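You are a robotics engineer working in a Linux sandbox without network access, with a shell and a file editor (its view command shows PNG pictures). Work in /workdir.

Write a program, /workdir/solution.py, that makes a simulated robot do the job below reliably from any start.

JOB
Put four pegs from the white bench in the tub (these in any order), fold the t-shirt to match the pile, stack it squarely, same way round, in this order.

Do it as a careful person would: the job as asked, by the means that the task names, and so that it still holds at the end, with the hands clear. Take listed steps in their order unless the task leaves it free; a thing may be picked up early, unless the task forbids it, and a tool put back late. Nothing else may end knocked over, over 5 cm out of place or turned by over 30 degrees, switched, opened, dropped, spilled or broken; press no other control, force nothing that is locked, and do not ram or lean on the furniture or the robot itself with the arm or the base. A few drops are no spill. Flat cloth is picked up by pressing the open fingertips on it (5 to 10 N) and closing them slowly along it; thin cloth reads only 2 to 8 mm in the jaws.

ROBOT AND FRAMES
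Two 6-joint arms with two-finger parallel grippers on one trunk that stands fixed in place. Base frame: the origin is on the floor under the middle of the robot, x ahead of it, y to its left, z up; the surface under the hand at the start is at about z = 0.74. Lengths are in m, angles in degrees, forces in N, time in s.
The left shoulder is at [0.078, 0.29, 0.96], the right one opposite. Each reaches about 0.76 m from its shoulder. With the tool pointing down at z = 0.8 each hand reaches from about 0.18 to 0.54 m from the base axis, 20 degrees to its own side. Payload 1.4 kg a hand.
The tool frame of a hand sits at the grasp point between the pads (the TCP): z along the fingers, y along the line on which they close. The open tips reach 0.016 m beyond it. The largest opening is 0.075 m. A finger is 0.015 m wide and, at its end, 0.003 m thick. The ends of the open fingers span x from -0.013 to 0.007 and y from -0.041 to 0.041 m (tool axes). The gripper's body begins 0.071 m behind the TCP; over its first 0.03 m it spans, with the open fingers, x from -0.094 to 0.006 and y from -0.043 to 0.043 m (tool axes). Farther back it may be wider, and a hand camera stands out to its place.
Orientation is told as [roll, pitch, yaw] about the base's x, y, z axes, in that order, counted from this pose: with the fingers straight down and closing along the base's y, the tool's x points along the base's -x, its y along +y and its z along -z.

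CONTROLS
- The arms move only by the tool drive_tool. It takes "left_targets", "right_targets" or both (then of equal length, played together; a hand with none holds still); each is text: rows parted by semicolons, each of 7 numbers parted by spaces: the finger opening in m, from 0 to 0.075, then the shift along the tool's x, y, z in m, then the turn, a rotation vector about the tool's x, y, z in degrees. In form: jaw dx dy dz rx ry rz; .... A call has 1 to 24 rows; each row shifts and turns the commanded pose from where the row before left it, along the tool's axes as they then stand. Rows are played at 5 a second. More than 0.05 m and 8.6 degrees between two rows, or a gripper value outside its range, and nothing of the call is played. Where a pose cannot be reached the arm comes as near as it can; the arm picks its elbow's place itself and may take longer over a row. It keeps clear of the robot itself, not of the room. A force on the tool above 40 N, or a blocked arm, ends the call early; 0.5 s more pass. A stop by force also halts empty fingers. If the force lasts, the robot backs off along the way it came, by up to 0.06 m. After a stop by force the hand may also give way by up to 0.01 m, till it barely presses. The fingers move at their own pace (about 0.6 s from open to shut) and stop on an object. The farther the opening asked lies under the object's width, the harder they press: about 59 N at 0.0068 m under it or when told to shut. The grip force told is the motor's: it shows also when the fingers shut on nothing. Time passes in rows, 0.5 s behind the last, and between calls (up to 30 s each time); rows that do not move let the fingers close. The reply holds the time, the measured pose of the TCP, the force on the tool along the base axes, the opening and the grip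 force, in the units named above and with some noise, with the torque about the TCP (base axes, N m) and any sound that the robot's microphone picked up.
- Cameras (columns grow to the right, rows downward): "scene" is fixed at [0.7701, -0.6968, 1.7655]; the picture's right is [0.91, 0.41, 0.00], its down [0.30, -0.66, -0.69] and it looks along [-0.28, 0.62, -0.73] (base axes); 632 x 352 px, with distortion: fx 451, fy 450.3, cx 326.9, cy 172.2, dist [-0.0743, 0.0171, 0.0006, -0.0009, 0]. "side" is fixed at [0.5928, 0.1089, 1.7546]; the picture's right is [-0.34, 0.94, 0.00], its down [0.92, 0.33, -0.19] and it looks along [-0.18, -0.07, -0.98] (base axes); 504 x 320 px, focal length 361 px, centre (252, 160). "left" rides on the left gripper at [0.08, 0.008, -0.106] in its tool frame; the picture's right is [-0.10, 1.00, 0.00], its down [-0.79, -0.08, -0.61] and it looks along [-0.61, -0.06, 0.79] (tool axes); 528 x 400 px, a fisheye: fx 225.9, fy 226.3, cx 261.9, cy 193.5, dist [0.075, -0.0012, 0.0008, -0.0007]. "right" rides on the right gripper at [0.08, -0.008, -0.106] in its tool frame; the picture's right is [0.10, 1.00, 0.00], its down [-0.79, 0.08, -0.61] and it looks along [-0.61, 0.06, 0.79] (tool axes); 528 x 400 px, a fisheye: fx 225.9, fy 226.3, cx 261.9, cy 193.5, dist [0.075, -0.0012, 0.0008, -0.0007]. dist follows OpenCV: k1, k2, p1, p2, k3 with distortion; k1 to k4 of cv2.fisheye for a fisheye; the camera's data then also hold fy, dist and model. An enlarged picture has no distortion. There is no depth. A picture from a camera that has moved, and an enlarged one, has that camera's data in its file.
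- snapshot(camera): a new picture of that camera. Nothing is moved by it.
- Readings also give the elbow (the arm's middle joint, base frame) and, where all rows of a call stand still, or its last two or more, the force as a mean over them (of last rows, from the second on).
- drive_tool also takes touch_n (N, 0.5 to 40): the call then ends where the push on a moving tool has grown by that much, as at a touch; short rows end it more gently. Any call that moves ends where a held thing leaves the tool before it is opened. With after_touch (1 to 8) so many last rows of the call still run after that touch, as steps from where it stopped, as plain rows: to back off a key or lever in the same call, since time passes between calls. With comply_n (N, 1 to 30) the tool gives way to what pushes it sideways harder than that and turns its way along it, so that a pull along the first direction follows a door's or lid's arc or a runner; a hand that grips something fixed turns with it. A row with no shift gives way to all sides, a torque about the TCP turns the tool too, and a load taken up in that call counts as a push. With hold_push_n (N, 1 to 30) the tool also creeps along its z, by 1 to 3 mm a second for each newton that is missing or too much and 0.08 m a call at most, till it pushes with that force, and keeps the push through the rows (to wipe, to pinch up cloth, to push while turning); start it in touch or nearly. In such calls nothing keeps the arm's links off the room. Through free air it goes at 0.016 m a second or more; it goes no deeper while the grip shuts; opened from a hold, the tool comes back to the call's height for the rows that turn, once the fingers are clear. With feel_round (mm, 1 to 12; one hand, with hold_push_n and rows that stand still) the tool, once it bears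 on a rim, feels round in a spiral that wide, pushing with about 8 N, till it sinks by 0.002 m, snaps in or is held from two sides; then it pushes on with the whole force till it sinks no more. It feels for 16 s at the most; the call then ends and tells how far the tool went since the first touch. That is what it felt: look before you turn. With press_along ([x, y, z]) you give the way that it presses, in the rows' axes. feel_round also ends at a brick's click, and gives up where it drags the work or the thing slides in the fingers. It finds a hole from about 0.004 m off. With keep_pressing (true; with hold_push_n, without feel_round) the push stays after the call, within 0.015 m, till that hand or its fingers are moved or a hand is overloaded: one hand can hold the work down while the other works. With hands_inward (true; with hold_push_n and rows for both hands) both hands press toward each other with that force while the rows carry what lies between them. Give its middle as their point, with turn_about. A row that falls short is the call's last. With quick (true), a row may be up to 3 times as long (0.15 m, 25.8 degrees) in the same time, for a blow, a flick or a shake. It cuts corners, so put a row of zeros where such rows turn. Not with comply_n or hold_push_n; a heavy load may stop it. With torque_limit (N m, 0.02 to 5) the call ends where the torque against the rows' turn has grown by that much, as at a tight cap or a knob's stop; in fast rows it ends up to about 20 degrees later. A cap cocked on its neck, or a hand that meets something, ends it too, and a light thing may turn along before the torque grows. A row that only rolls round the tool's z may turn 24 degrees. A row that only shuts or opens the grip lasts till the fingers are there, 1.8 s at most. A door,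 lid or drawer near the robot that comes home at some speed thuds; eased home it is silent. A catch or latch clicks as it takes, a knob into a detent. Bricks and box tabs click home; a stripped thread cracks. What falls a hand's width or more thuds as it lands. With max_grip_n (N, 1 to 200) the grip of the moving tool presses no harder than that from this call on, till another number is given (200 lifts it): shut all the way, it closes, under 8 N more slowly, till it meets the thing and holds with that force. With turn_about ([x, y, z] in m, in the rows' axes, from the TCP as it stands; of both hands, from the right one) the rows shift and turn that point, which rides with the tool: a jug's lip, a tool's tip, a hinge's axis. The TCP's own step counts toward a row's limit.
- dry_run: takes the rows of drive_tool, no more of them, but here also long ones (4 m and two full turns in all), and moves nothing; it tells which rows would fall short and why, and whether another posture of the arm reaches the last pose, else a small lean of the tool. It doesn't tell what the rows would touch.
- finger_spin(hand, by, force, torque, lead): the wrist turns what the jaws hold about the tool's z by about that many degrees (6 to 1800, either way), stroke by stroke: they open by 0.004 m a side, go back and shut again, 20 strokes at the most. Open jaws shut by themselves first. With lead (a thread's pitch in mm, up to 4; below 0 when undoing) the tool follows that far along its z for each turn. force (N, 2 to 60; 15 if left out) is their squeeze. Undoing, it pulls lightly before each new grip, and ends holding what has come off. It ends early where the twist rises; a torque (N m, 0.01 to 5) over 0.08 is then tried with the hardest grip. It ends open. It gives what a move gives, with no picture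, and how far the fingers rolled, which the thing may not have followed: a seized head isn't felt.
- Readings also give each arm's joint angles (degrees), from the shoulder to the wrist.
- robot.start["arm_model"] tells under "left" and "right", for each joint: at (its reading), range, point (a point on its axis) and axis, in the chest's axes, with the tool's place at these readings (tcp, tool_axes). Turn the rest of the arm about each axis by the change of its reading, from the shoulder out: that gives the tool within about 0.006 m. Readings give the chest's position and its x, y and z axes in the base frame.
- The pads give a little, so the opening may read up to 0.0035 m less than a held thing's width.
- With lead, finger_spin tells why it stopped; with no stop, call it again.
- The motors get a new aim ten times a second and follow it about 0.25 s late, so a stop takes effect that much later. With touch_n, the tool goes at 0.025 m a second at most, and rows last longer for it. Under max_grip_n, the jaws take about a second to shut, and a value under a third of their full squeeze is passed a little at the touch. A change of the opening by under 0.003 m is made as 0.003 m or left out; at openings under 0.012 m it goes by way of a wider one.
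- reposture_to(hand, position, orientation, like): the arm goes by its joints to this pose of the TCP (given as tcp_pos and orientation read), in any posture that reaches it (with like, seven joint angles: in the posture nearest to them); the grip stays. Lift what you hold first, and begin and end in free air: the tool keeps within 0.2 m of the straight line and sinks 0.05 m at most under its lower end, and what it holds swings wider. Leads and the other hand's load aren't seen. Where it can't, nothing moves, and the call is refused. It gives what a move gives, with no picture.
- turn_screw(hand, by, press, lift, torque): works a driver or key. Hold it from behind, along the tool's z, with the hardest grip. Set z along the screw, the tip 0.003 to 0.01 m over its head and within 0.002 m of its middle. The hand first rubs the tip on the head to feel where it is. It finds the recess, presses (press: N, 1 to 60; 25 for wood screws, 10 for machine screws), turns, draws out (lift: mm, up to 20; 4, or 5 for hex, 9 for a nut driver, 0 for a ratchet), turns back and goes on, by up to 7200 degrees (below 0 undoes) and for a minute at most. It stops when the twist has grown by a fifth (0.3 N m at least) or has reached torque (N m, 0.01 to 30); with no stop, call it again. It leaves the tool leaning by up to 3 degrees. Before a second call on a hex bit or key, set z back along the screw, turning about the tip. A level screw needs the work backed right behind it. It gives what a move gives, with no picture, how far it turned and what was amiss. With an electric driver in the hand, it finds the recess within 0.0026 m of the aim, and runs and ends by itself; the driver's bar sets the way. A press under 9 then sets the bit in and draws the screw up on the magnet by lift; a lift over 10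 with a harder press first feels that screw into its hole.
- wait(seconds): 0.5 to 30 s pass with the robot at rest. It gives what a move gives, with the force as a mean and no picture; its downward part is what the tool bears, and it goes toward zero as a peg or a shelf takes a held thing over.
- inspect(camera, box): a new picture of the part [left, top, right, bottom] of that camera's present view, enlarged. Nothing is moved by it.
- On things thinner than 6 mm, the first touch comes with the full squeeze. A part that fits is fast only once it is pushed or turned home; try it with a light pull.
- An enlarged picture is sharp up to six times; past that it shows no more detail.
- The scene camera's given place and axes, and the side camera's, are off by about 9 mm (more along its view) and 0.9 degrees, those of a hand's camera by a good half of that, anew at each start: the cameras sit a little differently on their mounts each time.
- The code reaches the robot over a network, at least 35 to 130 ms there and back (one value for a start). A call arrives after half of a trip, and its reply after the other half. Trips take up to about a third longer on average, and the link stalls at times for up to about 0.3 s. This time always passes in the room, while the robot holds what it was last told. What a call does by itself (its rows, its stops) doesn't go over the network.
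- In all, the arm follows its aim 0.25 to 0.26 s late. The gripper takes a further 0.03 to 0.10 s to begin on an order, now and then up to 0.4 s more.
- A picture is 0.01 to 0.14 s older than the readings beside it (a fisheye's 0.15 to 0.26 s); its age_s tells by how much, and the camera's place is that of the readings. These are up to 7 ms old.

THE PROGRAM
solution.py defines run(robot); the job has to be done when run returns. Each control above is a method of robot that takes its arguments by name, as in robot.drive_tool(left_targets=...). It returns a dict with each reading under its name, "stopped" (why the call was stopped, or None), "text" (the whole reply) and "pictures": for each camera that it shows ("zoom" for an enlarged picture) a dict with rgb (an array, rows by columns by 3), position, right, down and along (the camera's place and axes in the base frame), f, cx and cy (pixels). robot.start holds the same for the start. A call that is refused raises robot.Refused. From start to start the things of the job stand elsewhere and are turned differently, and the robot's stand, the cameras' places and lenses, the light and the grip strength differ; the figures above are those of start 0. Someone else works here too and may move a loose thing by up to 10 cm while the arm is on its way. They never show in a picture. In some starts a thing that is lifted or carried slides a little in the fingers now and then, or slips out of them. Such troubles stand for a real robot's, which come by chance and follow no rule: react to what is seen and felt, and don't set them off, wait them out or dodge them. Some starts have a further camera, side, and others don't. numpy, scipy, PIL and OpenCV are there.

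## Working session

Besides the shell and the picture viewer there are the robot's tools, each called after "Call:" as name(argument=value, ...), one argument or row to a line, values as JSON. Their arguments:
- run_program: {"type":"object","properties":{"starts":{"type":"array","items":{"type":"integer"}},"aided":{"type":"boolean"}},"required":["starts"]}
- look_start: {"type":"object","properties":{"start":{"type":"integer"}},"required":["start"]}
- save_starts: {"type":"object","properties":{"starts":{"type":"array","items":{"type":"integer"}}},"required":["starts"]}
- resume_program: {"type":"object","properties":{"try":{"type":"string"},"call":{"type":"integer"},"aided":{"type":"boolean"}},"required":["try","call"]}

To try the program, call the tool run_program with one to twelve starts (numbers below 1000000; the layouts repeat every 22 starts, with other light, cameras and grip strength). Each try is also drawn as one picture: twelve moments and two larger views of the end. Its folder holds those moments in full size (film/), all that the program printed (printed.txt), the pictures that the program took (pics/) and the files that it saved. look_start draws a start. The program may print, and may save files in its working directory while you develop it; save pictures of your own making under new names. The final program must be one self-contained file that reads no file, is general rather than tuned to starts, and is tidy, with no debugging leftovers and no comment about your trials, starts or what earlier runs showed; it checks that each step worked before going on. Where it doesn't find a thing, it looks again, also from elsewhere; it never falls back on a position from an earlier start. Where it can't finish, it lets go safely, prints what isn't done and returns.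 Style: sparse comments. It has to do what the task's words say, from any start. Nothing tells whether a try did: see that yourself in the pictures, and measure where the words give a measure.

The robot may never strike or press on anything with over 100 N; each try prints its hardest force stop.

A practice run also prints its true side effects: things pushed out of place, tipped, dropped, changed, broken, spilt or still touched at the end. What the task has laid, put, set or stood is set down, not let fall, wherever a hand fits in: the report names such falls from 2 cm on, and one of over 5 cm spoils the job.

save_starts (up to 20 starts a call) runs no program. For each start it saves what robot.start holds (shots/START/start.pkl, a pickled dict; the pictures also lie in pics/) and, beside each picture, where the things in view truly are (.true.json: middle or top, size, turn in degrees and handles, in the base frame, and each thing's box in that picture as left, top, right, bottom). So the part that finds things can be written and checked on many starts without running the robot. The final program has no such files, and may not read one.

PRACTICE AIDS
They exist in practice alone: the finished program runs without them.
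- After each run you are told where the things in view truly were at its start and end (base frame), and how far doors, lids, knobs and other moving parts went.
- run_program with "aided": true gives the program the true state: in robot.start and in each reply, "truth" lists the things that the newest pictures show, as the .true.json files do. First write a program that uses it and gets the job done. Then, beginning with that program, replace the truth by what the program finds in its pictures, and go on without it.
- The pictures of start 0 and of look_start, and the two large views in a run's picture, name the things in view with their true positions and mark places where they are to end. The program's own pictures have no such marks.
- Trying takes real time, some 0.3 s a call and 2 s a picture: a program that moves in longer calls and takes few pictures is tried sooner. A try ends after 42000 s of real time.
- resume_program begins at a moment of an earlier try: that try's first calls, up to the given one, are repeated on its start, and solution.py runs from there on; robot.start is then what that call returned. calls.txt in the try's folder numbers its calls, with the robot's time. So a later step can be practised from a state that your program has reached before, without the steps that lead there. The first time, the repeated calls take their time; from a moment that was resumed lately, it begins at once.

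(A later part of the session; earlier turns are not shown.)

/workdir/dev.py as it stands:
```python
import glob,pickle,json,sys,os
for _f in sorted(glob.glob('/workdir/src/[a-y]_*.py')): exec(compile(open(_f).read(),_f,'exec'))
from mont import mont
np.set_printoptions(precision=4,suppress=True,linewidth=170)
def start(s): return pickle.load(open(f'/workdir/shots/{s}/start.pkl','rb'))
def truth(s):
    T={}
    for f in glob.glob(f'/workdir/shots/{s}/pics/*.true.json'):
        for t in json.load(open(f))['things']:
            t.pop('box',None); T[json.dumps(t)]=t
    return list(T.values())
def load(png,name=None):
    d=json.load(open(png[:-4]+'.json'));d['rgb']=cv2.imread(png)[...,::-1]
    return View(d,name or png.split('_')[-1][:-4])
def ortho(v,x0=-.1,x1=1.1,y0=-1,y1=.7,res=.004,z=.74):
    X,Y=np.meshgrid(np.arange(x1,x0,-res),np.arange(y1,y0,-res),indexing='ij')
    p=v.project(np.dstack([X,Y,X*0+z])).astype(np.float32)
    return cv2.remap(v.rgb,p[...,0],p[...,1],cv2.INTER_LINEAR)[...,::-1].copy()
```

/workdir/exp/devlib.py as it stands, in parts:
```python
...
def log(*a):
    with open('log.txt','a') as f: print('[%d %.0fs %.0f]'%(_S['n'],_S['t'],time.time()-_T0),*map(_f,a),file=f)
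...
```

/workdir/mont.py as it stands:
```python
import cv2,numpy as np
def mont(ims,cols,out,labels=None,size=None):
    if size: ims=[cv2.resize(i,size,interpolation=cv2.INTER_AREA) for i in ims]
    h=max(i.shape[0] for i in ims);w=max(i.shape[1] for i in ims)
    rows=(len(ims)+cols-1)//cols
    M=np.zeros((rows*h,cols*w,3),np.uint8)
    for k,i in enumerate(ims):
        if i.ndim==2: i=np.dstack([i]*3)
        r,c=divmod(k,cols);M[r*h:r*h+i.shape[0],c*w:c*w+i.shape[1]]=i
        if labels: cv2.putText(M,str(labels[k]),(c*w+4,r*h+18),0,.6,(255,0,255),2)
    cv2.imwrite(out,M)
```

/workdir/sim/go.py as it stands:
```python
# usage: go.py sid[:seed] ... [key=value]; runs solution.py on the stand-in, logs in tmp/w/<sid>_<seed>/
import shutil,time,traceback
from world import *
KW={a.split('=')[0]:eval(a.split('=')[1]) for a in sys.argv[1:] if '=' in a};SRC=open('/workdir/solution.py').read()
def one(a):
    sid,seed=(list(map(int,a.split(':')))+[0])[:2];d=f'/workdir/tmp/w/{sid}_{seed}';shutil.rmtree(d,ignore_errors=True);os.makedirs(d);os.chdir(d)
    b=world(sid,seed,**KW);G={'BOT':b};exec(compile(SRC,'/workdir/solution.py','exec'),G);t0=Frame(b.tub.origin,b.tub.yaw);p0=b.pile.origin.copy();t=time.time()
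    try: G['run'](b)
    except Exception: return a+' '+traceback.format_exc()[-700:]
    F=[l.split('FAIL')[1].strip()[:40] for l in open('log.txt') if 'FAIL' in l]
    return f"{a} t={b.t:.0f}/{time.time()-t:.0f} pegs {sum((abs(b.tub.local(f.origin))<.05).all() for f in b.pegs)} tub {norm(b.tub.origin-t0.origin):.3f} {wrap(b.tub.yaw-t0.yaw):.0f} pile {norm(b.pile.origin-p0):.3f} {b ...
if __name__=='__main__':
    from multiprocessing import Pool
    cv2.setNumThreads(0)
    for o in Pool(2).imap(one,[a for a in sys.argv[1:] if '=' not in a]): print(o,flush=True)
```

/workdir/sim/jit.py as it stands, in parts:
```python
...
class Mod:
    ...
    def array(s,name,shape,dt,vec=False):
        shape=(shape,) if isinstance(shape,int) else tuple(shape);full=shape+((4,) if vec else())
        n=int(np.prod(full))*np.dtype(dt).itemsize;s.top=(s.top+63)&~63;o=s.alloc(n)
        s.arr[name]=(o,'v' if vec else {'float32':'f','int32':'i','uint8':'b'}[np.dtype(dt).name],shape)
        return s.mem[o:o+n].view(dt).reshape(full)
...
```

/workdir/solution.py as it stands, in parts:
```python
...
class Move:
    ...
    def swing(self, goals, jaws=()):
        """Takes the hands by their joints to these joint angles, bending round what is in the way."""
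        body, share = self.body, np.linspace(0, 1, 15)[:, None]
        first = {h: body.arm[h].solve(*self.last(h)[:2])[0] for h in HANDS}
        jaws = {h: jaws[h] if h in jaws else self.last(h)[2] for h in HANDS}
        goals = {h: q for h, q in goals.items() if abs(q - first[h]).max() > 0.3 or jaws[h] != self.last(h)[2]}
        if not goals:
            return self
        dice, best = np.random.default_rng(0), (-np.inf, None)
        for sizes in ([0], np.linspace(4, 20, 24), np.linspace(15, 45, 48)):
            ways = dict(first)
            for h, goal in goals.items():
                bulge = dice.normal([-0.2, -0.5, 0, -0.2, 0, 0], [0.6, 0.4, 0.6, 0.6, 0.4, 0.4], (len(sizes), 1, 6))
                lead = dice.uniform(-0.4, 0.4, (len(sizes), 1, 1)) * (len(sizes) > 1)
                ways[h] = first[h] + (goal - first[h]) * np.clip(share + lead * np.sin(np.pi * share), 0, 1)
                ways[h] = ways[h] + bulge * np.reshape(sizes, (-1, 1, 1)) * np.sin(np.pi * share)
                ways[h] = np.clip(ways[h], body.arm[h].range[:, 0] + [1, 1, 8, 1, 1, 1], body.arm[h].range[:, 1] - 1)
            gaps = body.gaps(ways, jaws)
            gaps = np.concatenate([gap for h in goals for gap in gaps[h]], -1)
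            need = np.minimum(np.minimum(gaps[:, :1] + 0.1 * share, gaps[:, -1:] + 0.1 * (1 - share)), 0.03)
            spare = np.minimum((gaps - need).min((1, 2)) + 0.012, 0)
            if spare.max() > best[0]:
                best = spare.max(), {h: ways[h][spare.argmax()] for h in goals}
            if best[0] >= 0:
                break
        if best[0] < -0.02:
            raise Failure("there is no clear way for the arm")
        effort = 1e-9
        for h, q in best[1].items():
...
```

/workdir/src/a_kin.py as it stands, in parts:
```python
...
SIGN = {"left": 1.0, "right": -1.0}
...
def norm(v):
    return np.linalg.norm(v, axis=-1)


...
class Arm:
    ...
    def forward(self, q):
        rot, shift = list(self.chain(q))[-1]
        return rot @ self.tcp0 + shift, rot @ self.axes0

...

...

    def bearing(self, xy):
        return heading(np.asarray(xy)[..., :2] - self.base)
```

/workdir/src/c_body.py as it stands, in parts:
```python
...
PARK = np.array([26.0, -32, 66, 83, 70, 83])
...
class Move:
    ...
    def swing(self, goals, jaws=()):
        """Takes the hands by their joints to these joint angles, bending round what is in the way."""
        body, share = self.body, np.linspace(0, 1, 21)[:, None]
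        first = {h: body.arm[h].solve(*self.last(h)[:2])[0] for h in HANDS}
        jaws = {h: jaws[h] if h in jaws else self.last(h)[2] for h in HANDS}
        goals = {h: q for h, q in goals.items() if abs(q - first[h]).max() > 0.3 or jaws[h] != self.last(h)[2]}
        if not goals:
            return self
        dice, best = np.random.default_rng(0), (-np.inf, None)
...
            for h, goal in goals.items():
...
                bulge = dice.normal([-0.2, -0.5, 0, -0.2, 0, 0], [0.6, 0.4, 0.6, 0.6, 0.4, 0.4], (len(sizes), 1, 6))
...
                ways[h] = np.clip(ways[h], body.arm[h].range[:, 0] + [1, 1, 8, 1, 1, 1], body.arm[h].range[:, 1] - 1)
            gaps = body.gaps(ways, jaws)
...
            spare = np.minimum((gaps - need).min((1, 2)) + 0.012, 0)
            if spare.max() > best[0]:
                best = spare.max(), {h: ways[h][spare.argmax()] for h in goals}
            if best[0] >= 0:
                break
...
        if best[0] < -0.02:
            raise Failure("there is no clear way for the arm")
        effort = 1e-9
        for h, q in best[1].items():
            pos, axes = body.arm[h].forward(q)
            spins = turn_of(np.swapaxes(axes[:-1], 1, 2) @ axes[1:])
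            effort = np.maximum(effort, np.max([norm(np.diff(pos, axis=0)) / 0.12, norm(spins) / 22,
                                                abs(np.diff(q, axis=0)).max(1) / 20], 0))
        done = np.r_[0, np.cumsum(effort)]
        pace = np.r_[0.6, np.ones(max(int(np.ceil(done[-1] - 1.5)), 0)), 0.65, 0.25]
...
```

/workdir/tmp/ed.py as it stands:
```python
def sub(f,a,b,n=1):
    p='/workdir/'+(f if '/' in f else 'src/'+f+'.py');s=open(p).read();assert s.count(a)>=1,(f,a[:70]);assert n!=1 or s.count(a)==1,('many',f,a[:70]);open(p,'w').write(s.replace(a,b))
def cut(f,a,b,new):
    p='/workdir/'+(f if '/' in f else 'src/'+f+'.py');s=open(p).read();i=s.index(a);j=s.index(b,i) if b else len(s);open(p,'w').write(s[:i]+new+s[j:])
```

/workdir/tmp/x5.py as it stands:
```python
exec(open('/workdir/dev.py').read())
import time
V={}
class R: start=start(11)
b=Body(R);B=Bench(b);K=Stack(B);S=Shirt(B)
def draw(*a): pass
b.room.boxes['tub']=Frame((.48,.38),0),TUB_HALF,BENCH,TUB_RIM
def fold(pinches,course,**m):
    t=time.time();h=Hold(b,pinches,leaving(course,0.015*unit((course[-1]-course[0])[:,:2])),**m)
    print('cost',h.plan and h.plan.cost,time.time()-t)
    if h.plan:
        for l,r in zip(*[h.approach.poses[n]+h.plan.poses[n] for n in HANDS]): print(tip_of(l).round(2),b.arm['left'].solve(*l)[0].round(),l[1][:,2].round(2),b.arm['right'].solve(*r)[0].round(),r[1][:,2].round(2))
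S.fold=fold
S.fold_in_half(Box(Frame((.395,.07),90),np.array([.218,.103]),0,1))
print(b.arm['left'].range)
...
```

```bash
cd /workdir/tmp; cat > p4.py <<'E'
from ed import *
cut('c_body','        for sizes in ([0], np.linspace(4','            if spare.max() > best[0]','''        for sizes in (np.zeros(5), np.linspace(4, 20, 25), np.linspace(15, 45, 50)):
            ways, stagger = dict(first), np.resize([0, 0.25, -0.25, 0.5, -0.5], (len(sizes), 1, 1)) * (len(goals) - 1)
            for h, goal in goals.items():
                done = np.clip((share - np.maximum(SIGN[h] * stagger, 0)) / (1 - abs(stagger)), 0, 1)
                bulge = dice.normal([-0.2, -0.5, 0, -0.2, 0, 0], [0.6, 0.4, 0.6, 0.6, 0.4, 0.4], (len(sizes), 1, 6))
                ways[h] = first[h] + (goal - first[h]) * done + bulge * sizes[:, None, None] * np.sin(np.pi * done)
                ways[h] = np.clip(ways[h], body.arm[h].range[:, 0] + [1, 1, 8, 1, 1, 1], body.arm[h].range[:, 1] - 1)
            gaps = body.gaps(ways, jaws)
            ahead = [body.arm[h].outreach(ways[h])[..., None] - 0.03 for h in goals]
            gaps = np.concatenate([gap for h in goals for gap in gaps[h]] + ahead, -1)
            need = np.minimum(np.minimum(gaps[:, :1] + 0.1 * share, gaps[:, -1:] + 0.1 * (1 - share)), 0.03)
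            spare = np.minimum((gaps - need).min((1, 2)) + 0.012, 0)
''')
sub('c_body','''            need = np.minimum(np.minimum(gaps[:, :1] + 0.1 * share, gaps[:, -1:] + 0.1 * (1 - share)), 0.03)
''','''            grown = 0.1 * np.maximum(share - abs(stagger), 0)
            need = np.minimum(np.minimum(gaps[:, :1] + grown, gaps[:, -1:] + grown[:, ::-1]), 0.03)
''')
sub('c_body','np.linspace(0, 1, 15)[:, None]','np.linspace(0, 1, 21)[:, None]')
sub('c_body','''        if best[0] < -0.02:
''','''        if sizes[0] > 10: log("swing", best[0])  #DEV
        if best[0] < -0.02:
''')
sub('a_kin','''    def bearing(self, xy):''','''    def outreach(self, q):
        """How far the wrist is ahead of the axis of the first joint."""
        pitches = np.cumsum(np.radians(q + self.bias - self.zero)[..., 1:4], -1)
        return self.shoulder[0] + np.cos(pitches) @ self.links

    def bearing(self, xy):''')
E
python3 p4.py; cd ..; cat >> tmp/x5.py <<'E'
a=b.arm['left'];p,ax=a.forward(PARK);print(a.outreach(PARK),norm((p-ax@a.offset)[:2]-a.base))
E
python3 tmp/x5.py | tail -1; ./build.sh exp/devlib.py exp/which.py exp/e8.py; export OPENBLAS_NUM_THREADS=1; cd sim; time python3 go.py 11 12 0 2 pegs=False "flat=(.55,0,0,-1)"; cd ..; grep -h "swing\|END" tmp/w/{11,12,0,2}_0/log.txt
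```

```text
0.03338107550399604 0.0334021263102268
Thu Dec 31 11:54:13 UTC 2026
11 t=104/34 pegs 0 tub 0.000 0 pile 0.035 [] 0 []
12 t=101/34 pegs 0 tub 0.000 0 pile 0.012 [] 0 []
0 t=190/29 pegs 0 tub 0.000 0 pile 0.000 [] 0 []
2 t=113/33 pegs 0 tub 0.000 0 pile 0.026 [] 0 []
[64 104s 34] END 8 packet True {'edges': [0.048, 0.029, -0.042, 0.024], 'size': [0.243, 0.267], 'yaw': 5, 'fill': 0.84, 'neck': [0.086, -0.024], 'up': True, 'z': [0.741, 0.837]}
[64 101s 34] END 8 packet True {'edges': [0.028, 0.027, -0.035, 0.02], 'size': [0.235, 0.261], 'yaw': 3, 'fill': 0.81, 'neck': [0.046, -0.013], 'up': True, 'z': [0.774, 0.828]}
[106 190s 29] END 15 packet False {'edges': [-0.126, 0.85, 0.11, -0.809], 'size': [0.227, 0.243], 'yaw': -7, 'fill': 0.0, 'neck': [-0.124, 0.881], 'up': False, 'z': [0.741, 0.786]}
[66 113s 33] END 8 packet True {'edges': [0.019, 0.016, 0.082, 0.05], 'size': [0.345, 0.277], 'yaw': 7, 'fill': 0.73, 'neck': [0.019, -0.09], 'up': False, 'z': [0.741, 0.818]}
real	1m8.998s
user	2m10.471s
sys	0m1.016s
```

```bash
cd /workdir; cat >> tmp/x5.py <<'E'
for q in ([40,-28,56,81,84,98],PARK,[26,-26,62,83,70,83],[26,-22,58,83,70,83],[26,-24,66,80,70,83]):
    q=np.array(q,float);p,ax=a.forward(q);print(q,a.outreach(q),p,ax[:,2],b.arm['right'].forward(q)[0])
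E
python3 tmp/x5.py | tail -5; grep PARK old/pegs_only_013.py | head -1; grep -m3 -B3 FAIL tmp/w/0_0/log.txt | cut -c1-170
```

```text
[ 40. -28.  56.  81.  84.  98.] 0.02816783744482136 [0.1606 0.1363 1.3668] [ 0.6531 -0.6846 -0.3238] [ 0.1606 -0.1365  1.3669]
[ 26. -32.  66.  83.  70.  83.] 0.03338107550399604 [0.1581 0.1432 1.3179] [ 0.6025 -0.6745 -0.4266] [ 0.1581 -0.1433  1.318 ]
[ 26. -26.  62.  83.  70.  83.] 0.06454836747130462 [0.1839 0.1306 1.3216] [ 0.5887 -0.6677 -0.4556] [ 0.1839 -0.1307  1.3216]
[ 26. -22.  58.  83.  70.  83.] 0.0813868258028514 [0.199  0.1233 1.3291] [ 0.5887 -0.6677 -0.4556] [ 0.199  -0.1233  1.3291]
[ 26. -24.  66.  80.  70.  83.] 0.0948105602207927 [0.2075 0.1191 1.3046] [ 0.5663 -0.6568 -0.498 ] [ 0.2075 -0.1192  1.3047]
PARK = np.array([34.0, -28, 66, 84, 84, 101])
```

```bash
cd /workdir; grep -v "stretch\| pinch " tmp/w/0_0/log.txt | cut -c1-170 | sed -n '1,4p;14,24p'; grep -n "pile" sim/bot.py | cut -c1-260 | head -20; grep -h "seen" runs/013_start*/log.txt | grep -o "'pile.*" | sort | uniq -c | sort -rn | head -14
```

```text
[0 0s 0] variant {}
[5 2s 1] seen [['tub', array([0.482, 0.389]), 0], ['pile', array([ 0.603, -0.6  ]), 7]] 0.6814
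[5 2s 1] edge [0.276 0.   ] 0.0 350
[5 2s 1] pegs []
[22 35s 14] pinched [[0.4758, -0.1321, 0.7478], [0.3326, -0.1274, 0.7438]] [0.0084, 0.0084] [9.5859, 6.4148]
[28 44s 19] seen [['tub', array([0.482, 0.389]), -180], ['pile', array([ 0.603, -0.602]), 6]] 0.6852
[28 44s 19] packet [0.415 0.203] 88.0 [0.103 0.106] 0.0254 0.9601
[34 56s 20] seen [['tub', array([0.482, 0.389]), -180], ['pile', array([ 0.603, -0.6  ]), 7]] 0.684
[34 56s 20] packet [0.415 0.203] 88.0 [0.103 0.106] 0.0273 0.9618
[40 67s 21] seen [['tub', array([0.482, 0.389]), -180], ['pile', array([ 0.603, -0.6  ]), 7]] 0.6807
[40 67s 21] packet [0.415 0.204] 88.0 [0.104 0.106] 0.0241 0.9547
[46 78s 21] seen [['tub', array([0.482, 0.389]), -180], ['pile', array([ 0.603, -0.601]), 7]] 0.6834
[46 78s 21] packet [0.415 0.203] 89.0 [0.103 0.106] 0.0271 0.9624
[52 89s 22] seen [['tub', array([0.482, 0.389]), -180], ['pile', array([ 0.603, -0.601]), 7]] 0.6854
[52 89s 22] packet [0.414 0.202] 89.0 [0.102 0.106] 0.028 0.9626
4:for _f in('a_kin','b_cam'): exec(compile(open(f'/workdir/src/{_f}.py').read(),f'/workdir/src/{_f}.py','exec'))
10:    def __init__(s,near=.27,pile=((.48,-.58),0),seed=0,left=.55,byaw=0,**kw):
11:        s.c=Cloth(**kw);s.rng=np.random.default_rng(seed);s.near=near;s.pile=Frame(*pile);s.t=0;s.awake=1.;s.film=[];s.every=None;s.depth=None;s.tub=None;s.pegs=[];s.got={}
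15:    def setboxes(s): s.c.boxes([(at(s.bench.origin,.64),s.bench.yaw,[.42,.72,.1],.5),(at(s.pile.origin,.72),s.pile.yaw,[.122,.1075,.061],.6),([0,0,.87],0,[.125,.38,.03],.3)]+([(at(s.tub.origin,.72),s.tub.yaw,[.065,.055,.07],.3)] if s.tub else []))
20:    def floor(s,xy): return .781 if (abs(s.pile.local(xy))<[.122,.1075]).all() else .74
45:            p,a,j=s.p[h];t=p+a[:,2]*TIP;d=t[:2]-s.__dict__.setdefault('lt',{}).get(h,t)[:2];s.lt[h]=t;L=s.pile.local(t);g=np.array([.122,.1075])-abs(L)
50:            elif t[2]<.775 and -.008<g.min()<.02: k=g.argmin();n=-s.pile.axes[k]*np.sign(L[k]);d=d*(d@n>0)
52:            on=(abs(s.pile.local(s.c.X[:,:2]))<.14).all(1).mean()>.8;s.pile.origin=s.pile.origin+d;s.setboxes()
83:            for f,hx,hy in[(s.pile,.122,.1075),(s.bench,.42,.72)]+([(s.tub,.065,.055)] if s.tub else []):
97:        L=(frame or s.pile).local(s.c.X[:,:2]);lo,hi=L.min(0),L.max(0);neck=s.point(0,.03);top=s.layers(s.point(0,.07)[:2])
101:        return dict(edges=(np.r_[hi,-lo]-[.122,.1075]*2).round(3).tolist(),size=np.round([b,a] if sw else[a,b],3).tolist(),yaw=round(wrap(ang,90)),fill=round(float(m.sum()*4e-6/((a+.002)*(b+.002))),2),neck=(frame or s.pile).local(neck).round(3).tolist(),
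155:        for z in(.745,.763): slab(s.pile,(.122,.1075),z,(28,80,78))
156:        slab(s.pile,(.122,.1075),.78,None)
      2 'pile', array([ 0.45 , -0.598]), -16), ('peg', array([0.678, 0.06 ]), 120)]
      1 'pile', array([ 0.621, -0.482]), -15), ('peg', array([0.472, 0.34 ]), 173), ('peg', array([0.584, 0.298]), 173), ('peg', array([0.568, 0.068]), 99)]
      1 'pile', array([ 0.621, -0.482]), -15), ('peg', array([0.472, 0.34 ]), 173), ('peg', array([0.584, 0.298]), 173), ('peg', array([0.567, 0.068]), 97)]
      1 'pile', array([ 0.595, -0.502]), -14)]
      1 'pile', array([ 0.595, -0.502]), -14), ('peg', array([0.46, 0.33]), 171), ('peg', array([0.549, 0.057]), 98), ('peg', array([0.569, 0.285]), 169), ('peg', array([0.354, 0.041]), 39)]
      1 'pile', array([ 0.595, -0.502]), -14), ('peg', array([0.46 , 0.329]), 170), ('peg', array([0.569, 0.287]), 173), ('peg', array([0.354, 0.042]), 36)]
      1 'pile', array([ 0.594, -0.504]), -12)]
      1 'pile', array([ 0.594, -0.503]), -14), ('peg', array([0.46, 0.33]), 169), ('peg', array([0.569, 0.286]), 169)]
      1 'pile', array([ 0.594, -0.502]), -14)]
      1 'pile', array([ 0.594, -0.502]), -14), ('peg', array([0.46, 0.33]), 169)]
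      1 'pile', array([ 0.594, -0.502]), -14), ('peg', array([0.46 , 0.329]), 169), ('peg', array([0.548, 0.057]), 96), ('peg', array([0.569, 0.287]), 173), ('peg', array([0.352, 0.04 ]), 39)]
      1 'pile', array([ 0.535, -0.543]), 96)]
      1 'pile', array([ 0.534, -0.544]), 96), ('peg', array([0.503, 0.293]), 174)]
      1 'pile', array([ 0.534, -0.544]), 96), ('peg', array([0.503, 0.293]), 174), ('peg', array([0.47 , 0.093]), 79), ('peg', array([0.376, 0.05 ]), 37)]
```

Call:
run_program(
  starts=[0,2,6,7,8,10,11,12,14,16,17,19],
  aided=true,
)

```text
start 0: the program ran to its end; ended at 414 s after 202 calls; force stops 0; side effects: none; picture: runs/014_start0/film.png
truly, at the start (base frame, m): peg middle [0.587, 0.206, 0.748], turned 98.0 degrees; peg tub top [0.368, 0.313, 0.744], turned 165.0 degrees; peg middle [0.347, -0.192, 0.748], turned -151.0 degrees; peg middle [0.732, 0.043, 0.748], turned -71.0 degrees; peg middle [0.485, 0.067, 0.748], turned -86.0 degrees; teal t-shirt middle [0.564, -0.202, 0.77], its own corners (two of the hem, then the upper outer ends) [[0.483, -0.195, 0.742], [0.557, -0.232, 0.745], [0.566, -0.288, 0.741], [0.494, -0.123, 0.741]], the middle of its top edge [0.665, -0.209, 0.749], 18% lying open; tub middle [0.368, 0.313, 0.765], turned 165.0 degrees
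truly, at the end (base frame, m): peg middle [0.52, 0.372, 0.752], turned 84.0 degrees; peg tub top [0.485, 0.367, 0.744], turned 178.0 degrees; peg middle [0.46, 0.359, 0.752], turned -86.0 degrees; peg middle [0.494, 0.366, 0.752], turned -91.0 degrees; peg middle [0.489, 0.366, 0.768], turned -2.0 degrees; teal t-shirt middle [0.422, 0.084, 0.75], its own corners (two of the hem, then the upper outer ends) [[0.345, -0.144, 0.753], [0.568, -0.143, 0.752], [0.642, 0.237, 0.75], [0.446, 0.141, 0.761]], the middle of its top edge [0.379, 0.174, 0.742], 64% lying open

start 2: the program ran to its end; ended at 343 s after 231 calls; force stops 0; side effects: none; picture: runs/014_start2/film.png
truly, at the start (base frame, m): peg middle [0.536, 0.021, 0.748], turned 152.0 degrees; peg tub top [0.727, 0.207, 0.744], turned 121.0 degrees; peg middle [0.421, 0.201, 0.748], turned 70.0 degrees; peg middle [0.357, 0.325, 0.748], turned -177.0 degrees; peg middle [0.547, 0.141, 0.748], turned -103.0 degrees; teal t-shirt middle [0.482, -0.175, 0.77], its own corners (two of the hem, then the upper outer ends) [[0.401, -0.179, 0.742], [0.479, -0.206, 0.745], [0.495, -0.261, 0.741], [0.402, -0.107, 0.741]], the middle of its top edge [0.584, -0.17, 0.749], 18% lying open
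truly, at the end (base frame, m): peg middle [0.49, 0.374, 0.752], turned -93.0 degrees; peg tub top [0.513, 0.374, 0.744], turned 178.0 degrees; peg middle [0.539, 0.366, 0.752], turned -90.0 degrees; peg middle [0.517, 0.374, 0.752], turned -91.0 degrees; peg middle [0.52, 0.371, 0.768], turned 176.0 degrees; teal t-shirt middle [0.425, 0.046, 0.745], its own corners (two of the hem, then the upper outer ends) [[0.54, -0.219, 0.742], [0.332, -0.176, 0.747], [0.434, 0.164, 0.759], [0.529, 0.142, 0.741]], the middle of its top edge [0.427, 0.265, 0.742], 74% lying open

start 6: the program ran to its end; ended at 363 s after 245 calls; force stops 3, the hardest at 48 N; side effects: none; picture: runs/014_start6/film.png
truly, at the start (base frame, m): peg middle [0.34, 0.488, 0.748], turned -94.0 degrees; peg tub top [0.555, 0.429, 0.744], turned -36.0 degrees; peg middle [0.735, 0.136, 0.748], turned -51.0 degrees; peg middle [0.404, 0.333, 0.748], turned -45.0 degrees; peg middle [0.524, 0.102, 0.748], turned 93.0 degrees; teal t-shirt middle [0.483, -0.054, 0.77], its own corners (two of the hem, then the upper outer ends) [[0.404, -0.041, 0.742], [0.475, -0.084, 0.745], [0.479, -0.14, 0.741], [0.42, 0.03, 0.741]], the middle of its top edge [0.584, -0.07, 0.749], 18% lying open; tub middle [0.555, 0.429, 0.765], turned -36.0 degrees
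truly, at the end (base frame, m): peg middle [0.541, 0.432, 0.752], turned 55.0 degrees; peg tub top [0.555, 0.429, 0.744], turned -36.0 degrees; peg middle [0.583, 0.413, 0.752], turned -126.0 degrees; peg middle [0.561, 0.417, 0.752], turned 52.0 degrees; peg middle [0.562, 0.425, 0.768], turned 135.0 degrees; teal t-shirt middle [0.35, -0.021, 0.749], its own corners (two of the hem, then the upper outer ends) [[0.282, -0.227, 0.754], [0.411, -0.105, 0.753], [0.261, 0.185, 0.749], [0.534, -0.083, 0.741]], the middle of its top edge [0.451, 0.129, 0.743], 50% lying open

start 7: the program ran to its end; ended at 424 s after 280 calls; force stops 0; side effects: none; picture: runs/014_start7/film.png
truly, at the start (base frame, m): peg middle [0.218, 0.11, 0.748], turned -68.0 degrees; peg tub top [0.673, 0.189, 0.744], turned -60.0 degrees; peg middle [0.217, -0.155, 0.748], turned 90.0 degrees; peg middle [0.301, 0.161, 0.748], turned 115.0 degrees; peg middle [0.296, -0.003, 0.748], turned -146.0 degrees; teal t-shirt middle [0.432, -0.172, 0.77], its own corners (two of the hem, then the upper outer ends) [[0.353, -0.185, 0.742], [0.433, -0.203, 0.745], [0.456, -0.255, 0.741], [0.345, -0.113, 0.741]], the middle of its top edge [0.532, -0.154, 0.749], 18% lying open; tub middle [0.673, 0.189, 0.765], turned -60.0 degrees
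truly, at the end (base frame, m): peg middle [0.51, 0.379, 0.751], turned -82.0 degrees; peg tub top [0.477, 0.384, 0.744], turned 0.0 degrees; peg middle [0.457, 0.374, 0.752], turned -96.0 degrees; peg middle [0.477, 0.38, 0.752], turned 90.0 degrees; peg middle [0.474, 0.377, 0.768], turned 18.0 degrees; teal t-shirt middle [0.413, 0.112, 0.75], its own corners (two of the hem, then the upper outer ends) [[0.346, -0.116, 0.759], [0.558, -0.117, 0.751], [0.619, 0.193, 0.746], [0.394, 0.203, 0.761]], the middle of its top edge [0.362, 0.265, 0.742], 63% lying open

start 8: the program ran to its end; ended at 424 s after 228 calls; force stops 0; side effects: none; picture: runs/014_start8/film.png
truly, at the start (base frame, m): peg middle [0.559, -0.025, 0.748], turned 112.0 degrees; peg tub top [0.648, 0.148, 0.744], turned 43.0 degrees; peg middle [0.484, 0.316, 0.748], turned 109.0 degrees; peg middle [0.33, 0.358, 0.748], turned 61.0 degrees; peg middle [0.457, 0.124, 0.748], turned -149.0 degrees; teal t-shirt middle [0.424, -0.178, 0.77], its own corners (two of the hem, then the upper outer ends) [[0.348, -0.206, 0.742], [0.431, -0.208, 0.745], [0.463, -0.255, 0.741], [0.327, -0.136, 0.741]], the middle of its top edge [0.519, -0.142, 0.749], 18% lying open; tub middle [0.648, 0.148, 0.765], turned 43.0 degrees
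truly, at the end (base frame, m): peg middle [0.447, 0.391, 0.752], turned 84.0 degrees; peg tub top [0.468, 0.39, 0.744], turned 1.0 degrees; peg middle [0.444, 0.392, 0.768], turned -88.0 degrees; peg middle [0.475, 0.388, 0.752], turned 97.0 degrees; peg middle [0.491, 0.398, 0.765], turned -173.0 degrees; teal t-shirt middle [0.497, 0.024, 0.747], its own corners (two of the hem, then the upper outer ends) [[0.283, 0.183, 0.765], [0.323, -0.121, 0.753], [0.634, -0.206, 0.75], [0.648, 0.17, 0.762]], the middle of its top edge [0.616, 0.033, 0.742], 76% lying open

start 10: the program ran to its end; ended at 311 s after 229 calls; force stops 6, the hardest at 57 N; side effects: wash peg4 on the floor; picture: runs/014_start10/film.png
truly, at the start (base frame, m): peg middle [0.477, 0.222, 0.748], turned 11.0 degrees; peg tub top [0.41, 0.351, 0.744], turned -150.0 degrees; peg middle [0.573, 0.183, 0.748], turned -109.0 degrees; peg middle [0.485, 0.025, 0.748], turned -48.0 degrees; peg middle [0.683, 0.162, 0.748], turned 150.0 degrees; teal t-shirt middle [0.347, -0.211, 0.77], its own corners (two of the hem, then the upper outer ends) [[0.271, -0.238, 0.742], [0.354, -0.241, 0.745], [0.385, -0.289, 0.741], [0.251, -0.168, 0.741]], the middle of its top edge [0.442, -0.176, 0.749], 17% lying open; tub middle [0.41, 0.351, 0.765], turned -150.0 degrees
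truly, at the end (base frame, m): peg middle [0.449, 0.373, 0.751], turned 99.0 degrees; peg tub top [0.492, 0.371, 0.744], turned 176.0 degrees; peg middle [0.534, 0.359, 0.751], turned -83.0 degrees; peg middle [0.487, 0.361, 0.752], turned -82.0 degrees; teal t-shirt middle [0.377, 0.028, 0.749], its own corners (two of the hem, then the upper outer ends) [[0.401, 0.129, 0.747], [0.302, 0.225, 0.743], [0.612, 0.107, 0.752], [0.287, -0.158, 0.763]], the middle of its top edge [0.462, -0.128, 0.742], 63% lying open

start 11: the program ran to its end; ended at 408 s after 250 calls; force stops 1, the hardest at 49 N; side effects: kid pile was pushed out of place; picture: runs/014_start11/film.png
truly, at the start (base frame, m): peg middle [0.244, 0.296, 0.748], turned 150.0 degrees; peg tub top [0.685, 0.222, 0.744], turned 113.0 degrees; peg middle [0.375, 0.005, 0.748], turned 139.0 degrees; peg middle [0.563, 0.009, 0.748], turned 5.0 degrees; peg middle [0.373, 0.093, 0.748], turned -137.0 degrees; teal t-shirt middle [0.349, -0.216, 0.77], its own corners (two of the hem, then the upper outer ends) [[0.269, -0.226, 0.742], [0.349, -0.247, 0.745], [0.37, -0.3, 0.741], [0.264, -0.154, 0.741]], the middle of its top edge [0.45, -0.202, 0.749], 18% lying open
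truly, at the end (base frame, m): peg middle [0.521, 0.366, 0.752], turned -89.0 degrees; peg tub top [0.495, 0.368, 0.744], turned 178.0 degrees; peg middle [0.546, 0.368, 0.751], turned 90.0 degrees; peg middle [0.495, 0.367, 0.752], turned -91.0 degrees; peg middle [0.513, 0.373, 0.768], turned -26.0 degrees; teal t-shirt middle [0.352, -0.095, 0.775], its own corners (two of the hem, then the upper outer ends) [[0.51, -0.049, 0.791], [0.496, -0.116, 0.789], [0.199, -0.127, 0.745], [0.264, -0.06, 0.747]], the middle of its top edge [0.282, -0.101, 0.742], 35% lying open

start 12: the program ran to its end; ended at 413 s after 253 calls; force stops 0; side effects: none; picture: runs/014_start12/film.png
truly, at the start (base frame, m): peg middle [0.451, 0.417, 0.748], turned 14.0 degrees; peg tub top [0.674, 0.404, 0.744], turned -63.0 degrees; peg middle [0.368, -0.01, 0.748], turned -106.0 degrees; peg middle [0.518, 0.046, 0.748], turned 26.0 degrees; peg middle [0.46, 0.266, 0.748], turned 150.0 degrees; teal t-shirt middle [0.558, -0.203, 0.77], its own corners (two of the hem, then the upper outer ends) [[0.486, -0.237, 0.742], [0.568, -0.232, 0.745], [0.604, -0.276, 0.741], [0.458, -0.17, 0.741]], the middle of its top edge [0.65, -0.158, 0.749], 18% lying open
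truly, at the end (base frame, m): peg middle [0.496, 0.377, 0.752], turned 92.0 degrees; peg tub top [0.477, 0.376, 0.744], turned 0.0 degrees; peg middle [0.445, 0.381, 0.752], turned -81.0 degrees; peg middle [0.478, 0.37, 0.752], turned 94.0 degrees; peg middle [0.482, 0.38, 0.768], turned -170.0 degrees; teal t-shirt middle [0.412, 0.164, 0.764], its own corners (two of the hem, then the upper outer ends) [[0.456, 0.172, 0.794], [0.37, 0.196, 0.792], [0.436, 0.206, 0.75], [0.404, 0.178, 0.778]], the middle of its top edge [0.446, 0.157, 0.742], 17% lying open

start 14: the program ran to its end; ended at 395 s after 220 calls; force stops 1, the hardest at 48 N; side effects: kid pile was pushed out of place; kid pile was pushed out of place; picture: runs/014_start14/film.png
truly, at the start (base frame, m): peg middle [0.448, 0.075, 0.748], turned 168.0 degrees; peg tub top [0.644, -0.01, 0.744], turned 59.0 degrees; peg middle [0.385, 0.321, 0.748], turned 37.0 degrees; peg middle [0.732, 0.386, 0.748], turned 105.0 degrees; peg middle [0.264, 0.263, 0.748], turned 12.0 degrees; teal t-shirt middle [0.352, -0.22, 0.77], its own corners (two of the hem, then the upper outer ends) [[0.271, -0.214, 0.742], [0.346, -0.25, 0.745], [0.356, -0.306, 0.741], [0.28, -0.142, 0.741]], the middle of its top edge [0.453, -0.225, 0.749], 18% lying open
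truly, at the end (base frame, m): peg middle [0.511, 0.393, 0.768], turned 75.0 degrees; peg tub top [0.51, 0.39, 0.744], turned 76.0 degrees; peg middle [0.501, 0.371, 0.752], turned -15.0 degrees; peg middle [0.518, 0.42, 0.752], turned 159.0 degrees; peg middle [0.504, 0.395, 0.752], turned -13.0 degrees; teal t-shirt middle [0.352, -0.519, 0.778], its own corners (two of the hem, then the upper outer ends) [[0.491, -0.667, 0.794], [0.359, -0.665, 0.791], [0.313, -0.423, 0.767], [0.285, -0.42, 0.748]], the middle of its top edge [0.328, -0.369, 0.742], 37% lying open

start 16: the program ran to its end; ended at 410 s after 263 calls; force stops 2, the hardest at 57 N; side effects: none; picture: runs/014_start16/film.png
truly, at the start (base frame, m): peg middle [0.349, 0.434, 0.748], turned -25.0 degrees; peg tub top [0.57, 0.369, 0.744], turned -135.0 degrees; peg middle [0.734, 0.293, 0.748], turned 153.0 degrees; peg middle [0.551, 0.055, 0.748], turned 107.0 degrees; peg middle [0.362, 0.166, 0.748], turned -164.0 degrees; teal t-shirt middle [0.378, -0.127, 0.77], its own corners (two of the hem, then the upper outer ends) [[0.301, -0.151, 0.742], [0.383, -0.157, 0.745], [0.413, -0.206, 0.741], [0.283, -0.081, 0.741]], the middle of its top edge [0.474, -0.095, 0.749], 18% lying open; tub middle [0.57, 0.369, 0.765], turned -135.0 degrees
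truly, at the end (base frame, m): peg middle [0.458, 0.384, 0.752], turned -89.0 degrees; peg tub top [0.478, 0.384, 0.744], turned -179.0 degrees; peg middle [0.503, 0.382, 0.752], turned -99.0 degrees; peg middle [0.483, 0.382, 0.768], turned -179.0 degrees; peg middle [0.479, 0.381, 0.752], turned 93.0 degrees; teal t-shirt middle [0.409, 0.076, 0.749], its own corners (two of the hem, then the upper outer ends) [[0.451, -0.173, 0.756], [0.358, -0.145, 0.748], [0.422, 0.186, 0.754], [0.422, 0.184, 0.781]], the middle of its top edge [0.446, 0.276, 0.742], 53% lying open

start 17: the program ran to its end; ended at 404 s after 276 calls; force stops 0; side effects: none; picture: runs/014_start17/film.png
truly, at the start (base frame, m): peg middle [0.552, 0.373, 0.748], turned 87.0 degrees; peg tub top [0.746, 0.177, 0.744], turned -152.0 degrees; peg middle [0.335, 0.205, 0.748], turned -42.0 degrees; peg middle [0.353, -0.053, 0.748], turned -7.0 degrees; peg middle [0.352, 0.118, 0.748], turned 28.0 degrees; teal t-shirt middle [0.526, -0.245, 0.77], its own corners (two of the hem, then the upper outer ends) [[0.452, -0.277, 0.742], [0.535, -0.275, 0.745], [0.569, -0.321, 0.741], [0.428, -0.209, 0.741]], the middle of its top edge [0.619, -0.204, 0.749], 18% lying open
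truly, at the end (base frame, m): peg middle [0.445, 0.408, 0.752], turned 96.0 degrees; peg tub top [0.455, 0.415, 0.744], turned -167.0 degrees; peg middle [0.487, 0.416, 0.752], turned 83.0 degrees; peg middle [0.469, 0.418, 0.751], turned 85.0 degrees; peg middle [0.458, 0.412, 0.768], turned 3.0 degrees; teal t-shirt middle [0.431, 0.086, 0.748], its own corners (two of the hem, then the upper outer ends) [[0.567, -0.153, 0.742], [0.355, -0.149, 0.748], [0.422, 0.208, 0.768], [0.561, 0.21, 0.741]], the middle of its top edge [0.385, 0.212, 0.742], 67% lying open

start 19: the program ran to its end; ended at 431 s after 271 calls; force stops 0; side effects: none; picture: runs/014_start19/film.png
truly, at the start (base frame, m): peg middle [0.611, 0.079, 0.748], turned -13.0 degrees; peg tub top [0.715, 0.204, 0.744], turned -143.0 degrees; peg middle [0.409, 0.047, 0.748], turned 100.0 degrees; peg middle [0.348, 0.377, 0.748], turned -35.0 degrees; peg middle [0.461, 0.39, 0.748], turned 56.0 degrees; teal t-shirt middle [0.431, -0.195, 0.77], its own corners (two of the hem, then the upper outer ends) [[0.352, -0.183, 0.742], [0.423, -0.225, 0.745], [0.429, -0.282, 0.741], [0.367, -0.113, 0.741]], the middle of its top edge [0.532, -0.209, 0.749], 18% lying open
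truly, at the end (base frame, m): peg middle [0.493, 0.387, 0.752], turned 82.0 degrees; peg tub top [0.471, 0.384, 0.744], turned -179.0 degrees; peg middle [0.429, 0.377, 0.752], turned 86.0 degrees; peg middle [0.468, 0.388, 0.752], turned -95.0 degrees; peg middle [0.456, 0.384, 0.768], turned 1.0 degrees; teal t-shirt middle [0.523, 0.017, 0.746], its own corners (two of the hem, then the upper outer ends) [[0.275, 0.17, 0.756], [0.284, -0.133, 0.742], [0.65, -0.157, 0.741], [0.673, 0.189, 0.761]], the middle of its top edge [0.67, 0.023, 0.742], 86% lying open
```

```bash
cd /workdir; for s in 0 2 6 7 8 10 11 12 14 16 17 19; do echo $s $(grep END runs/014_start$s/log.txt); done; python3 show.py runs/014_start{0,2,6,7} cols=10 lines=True
```

```text
0 [202 414s 7110] END 10 one side False
2 [231 343s 5958] END 15 one side False
6 [245 363s 5922] END 15 loose False
7 [280 424s 6819] END 15 one side False
8 [228 423s 7104] END 10 loose False
10 [229 311s 4703] END 15 loose False
11 [250 408s 6840] END 15 packet True
12 [253 413s 7037] END 15 packet False
14 [220 394s 6541] END 12 packet True
16 [263 410s 6233] END 15 strip False
17 [276 403s 5599] END 15 one side False
19 [271 431s 6739] END 15 loose False
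```

View /workdir/v/a.png

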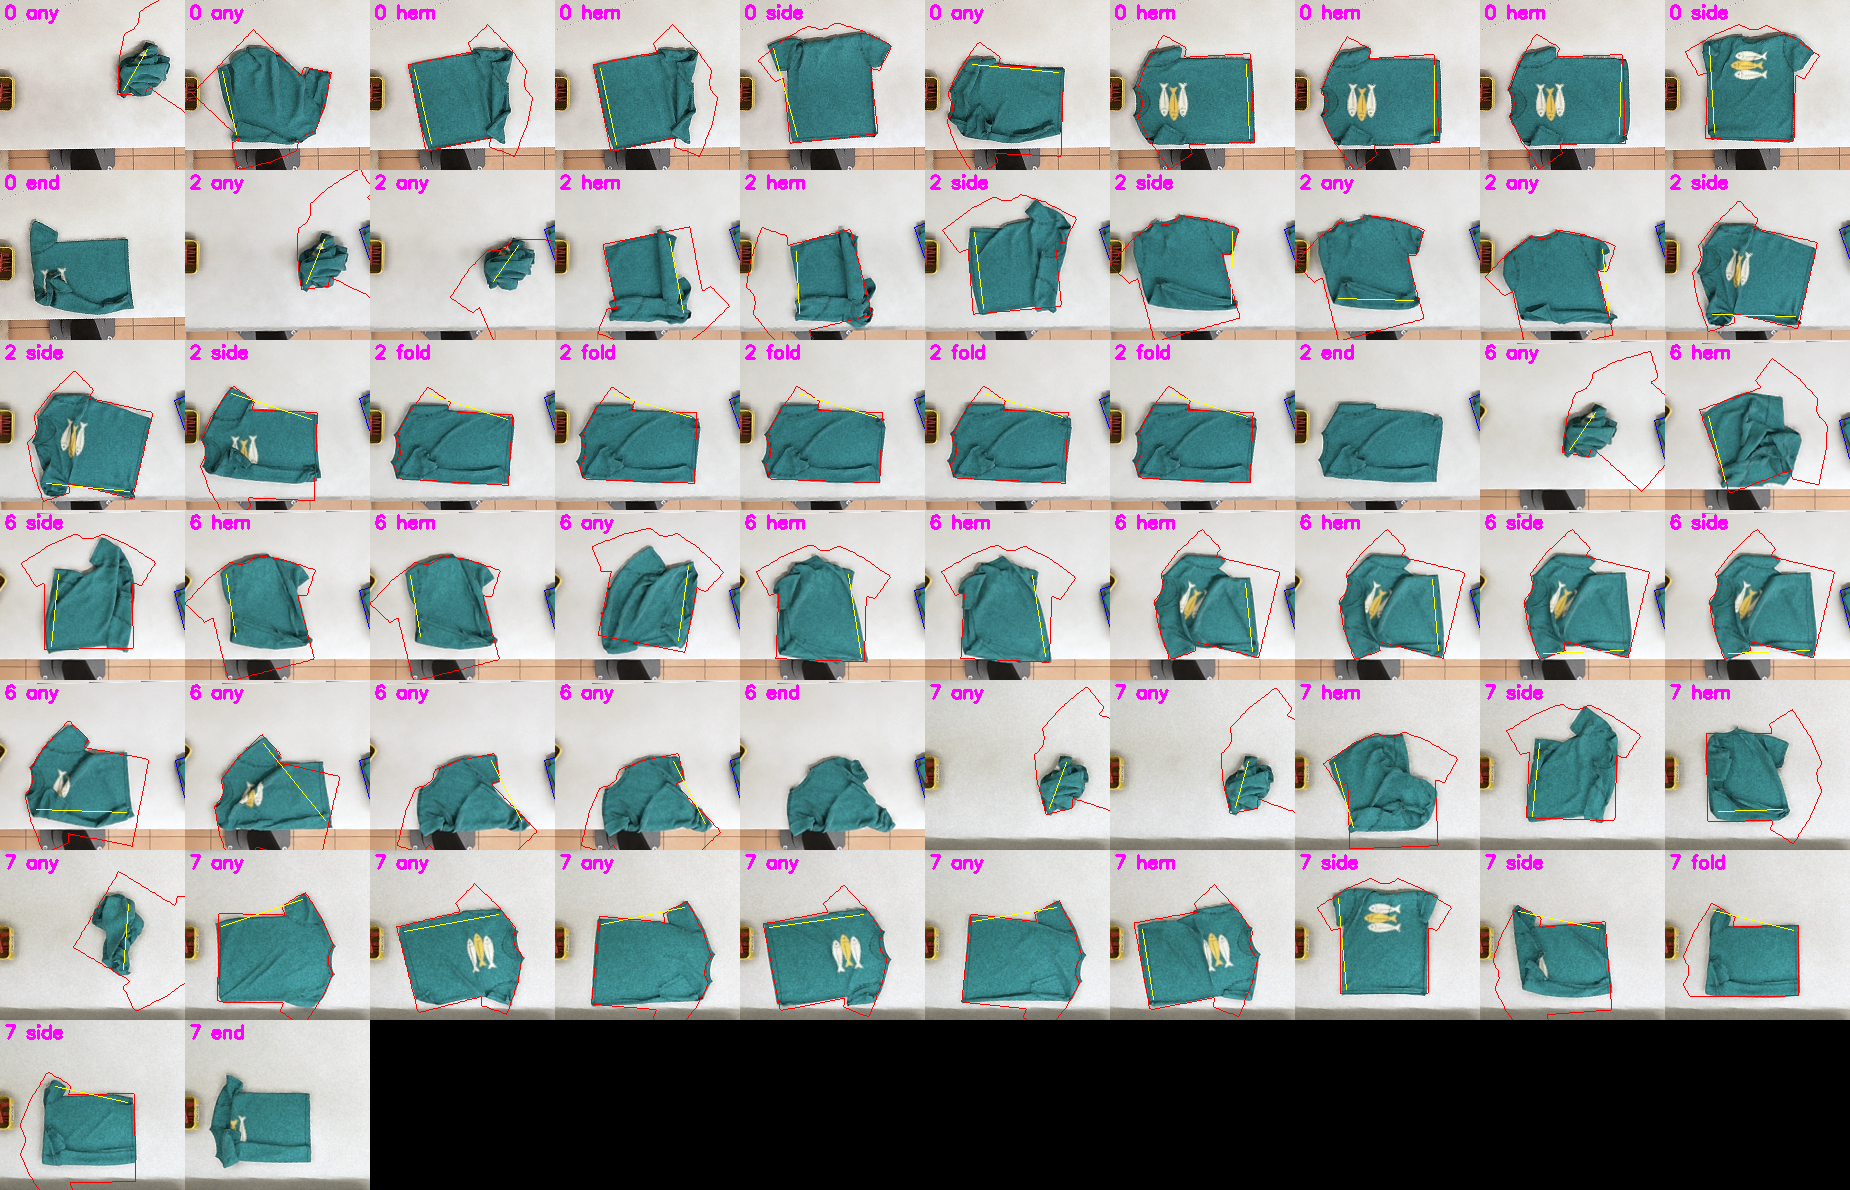

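```bash
cd /workdir; python3 show.py runs/014_start{8,10,11,12} cols=10 lines=True; cp v/a.png v/b.png; python3 show.py runs/014_start{14,16,17,19} cols=10 lines=True
```

```text
(no output)
```

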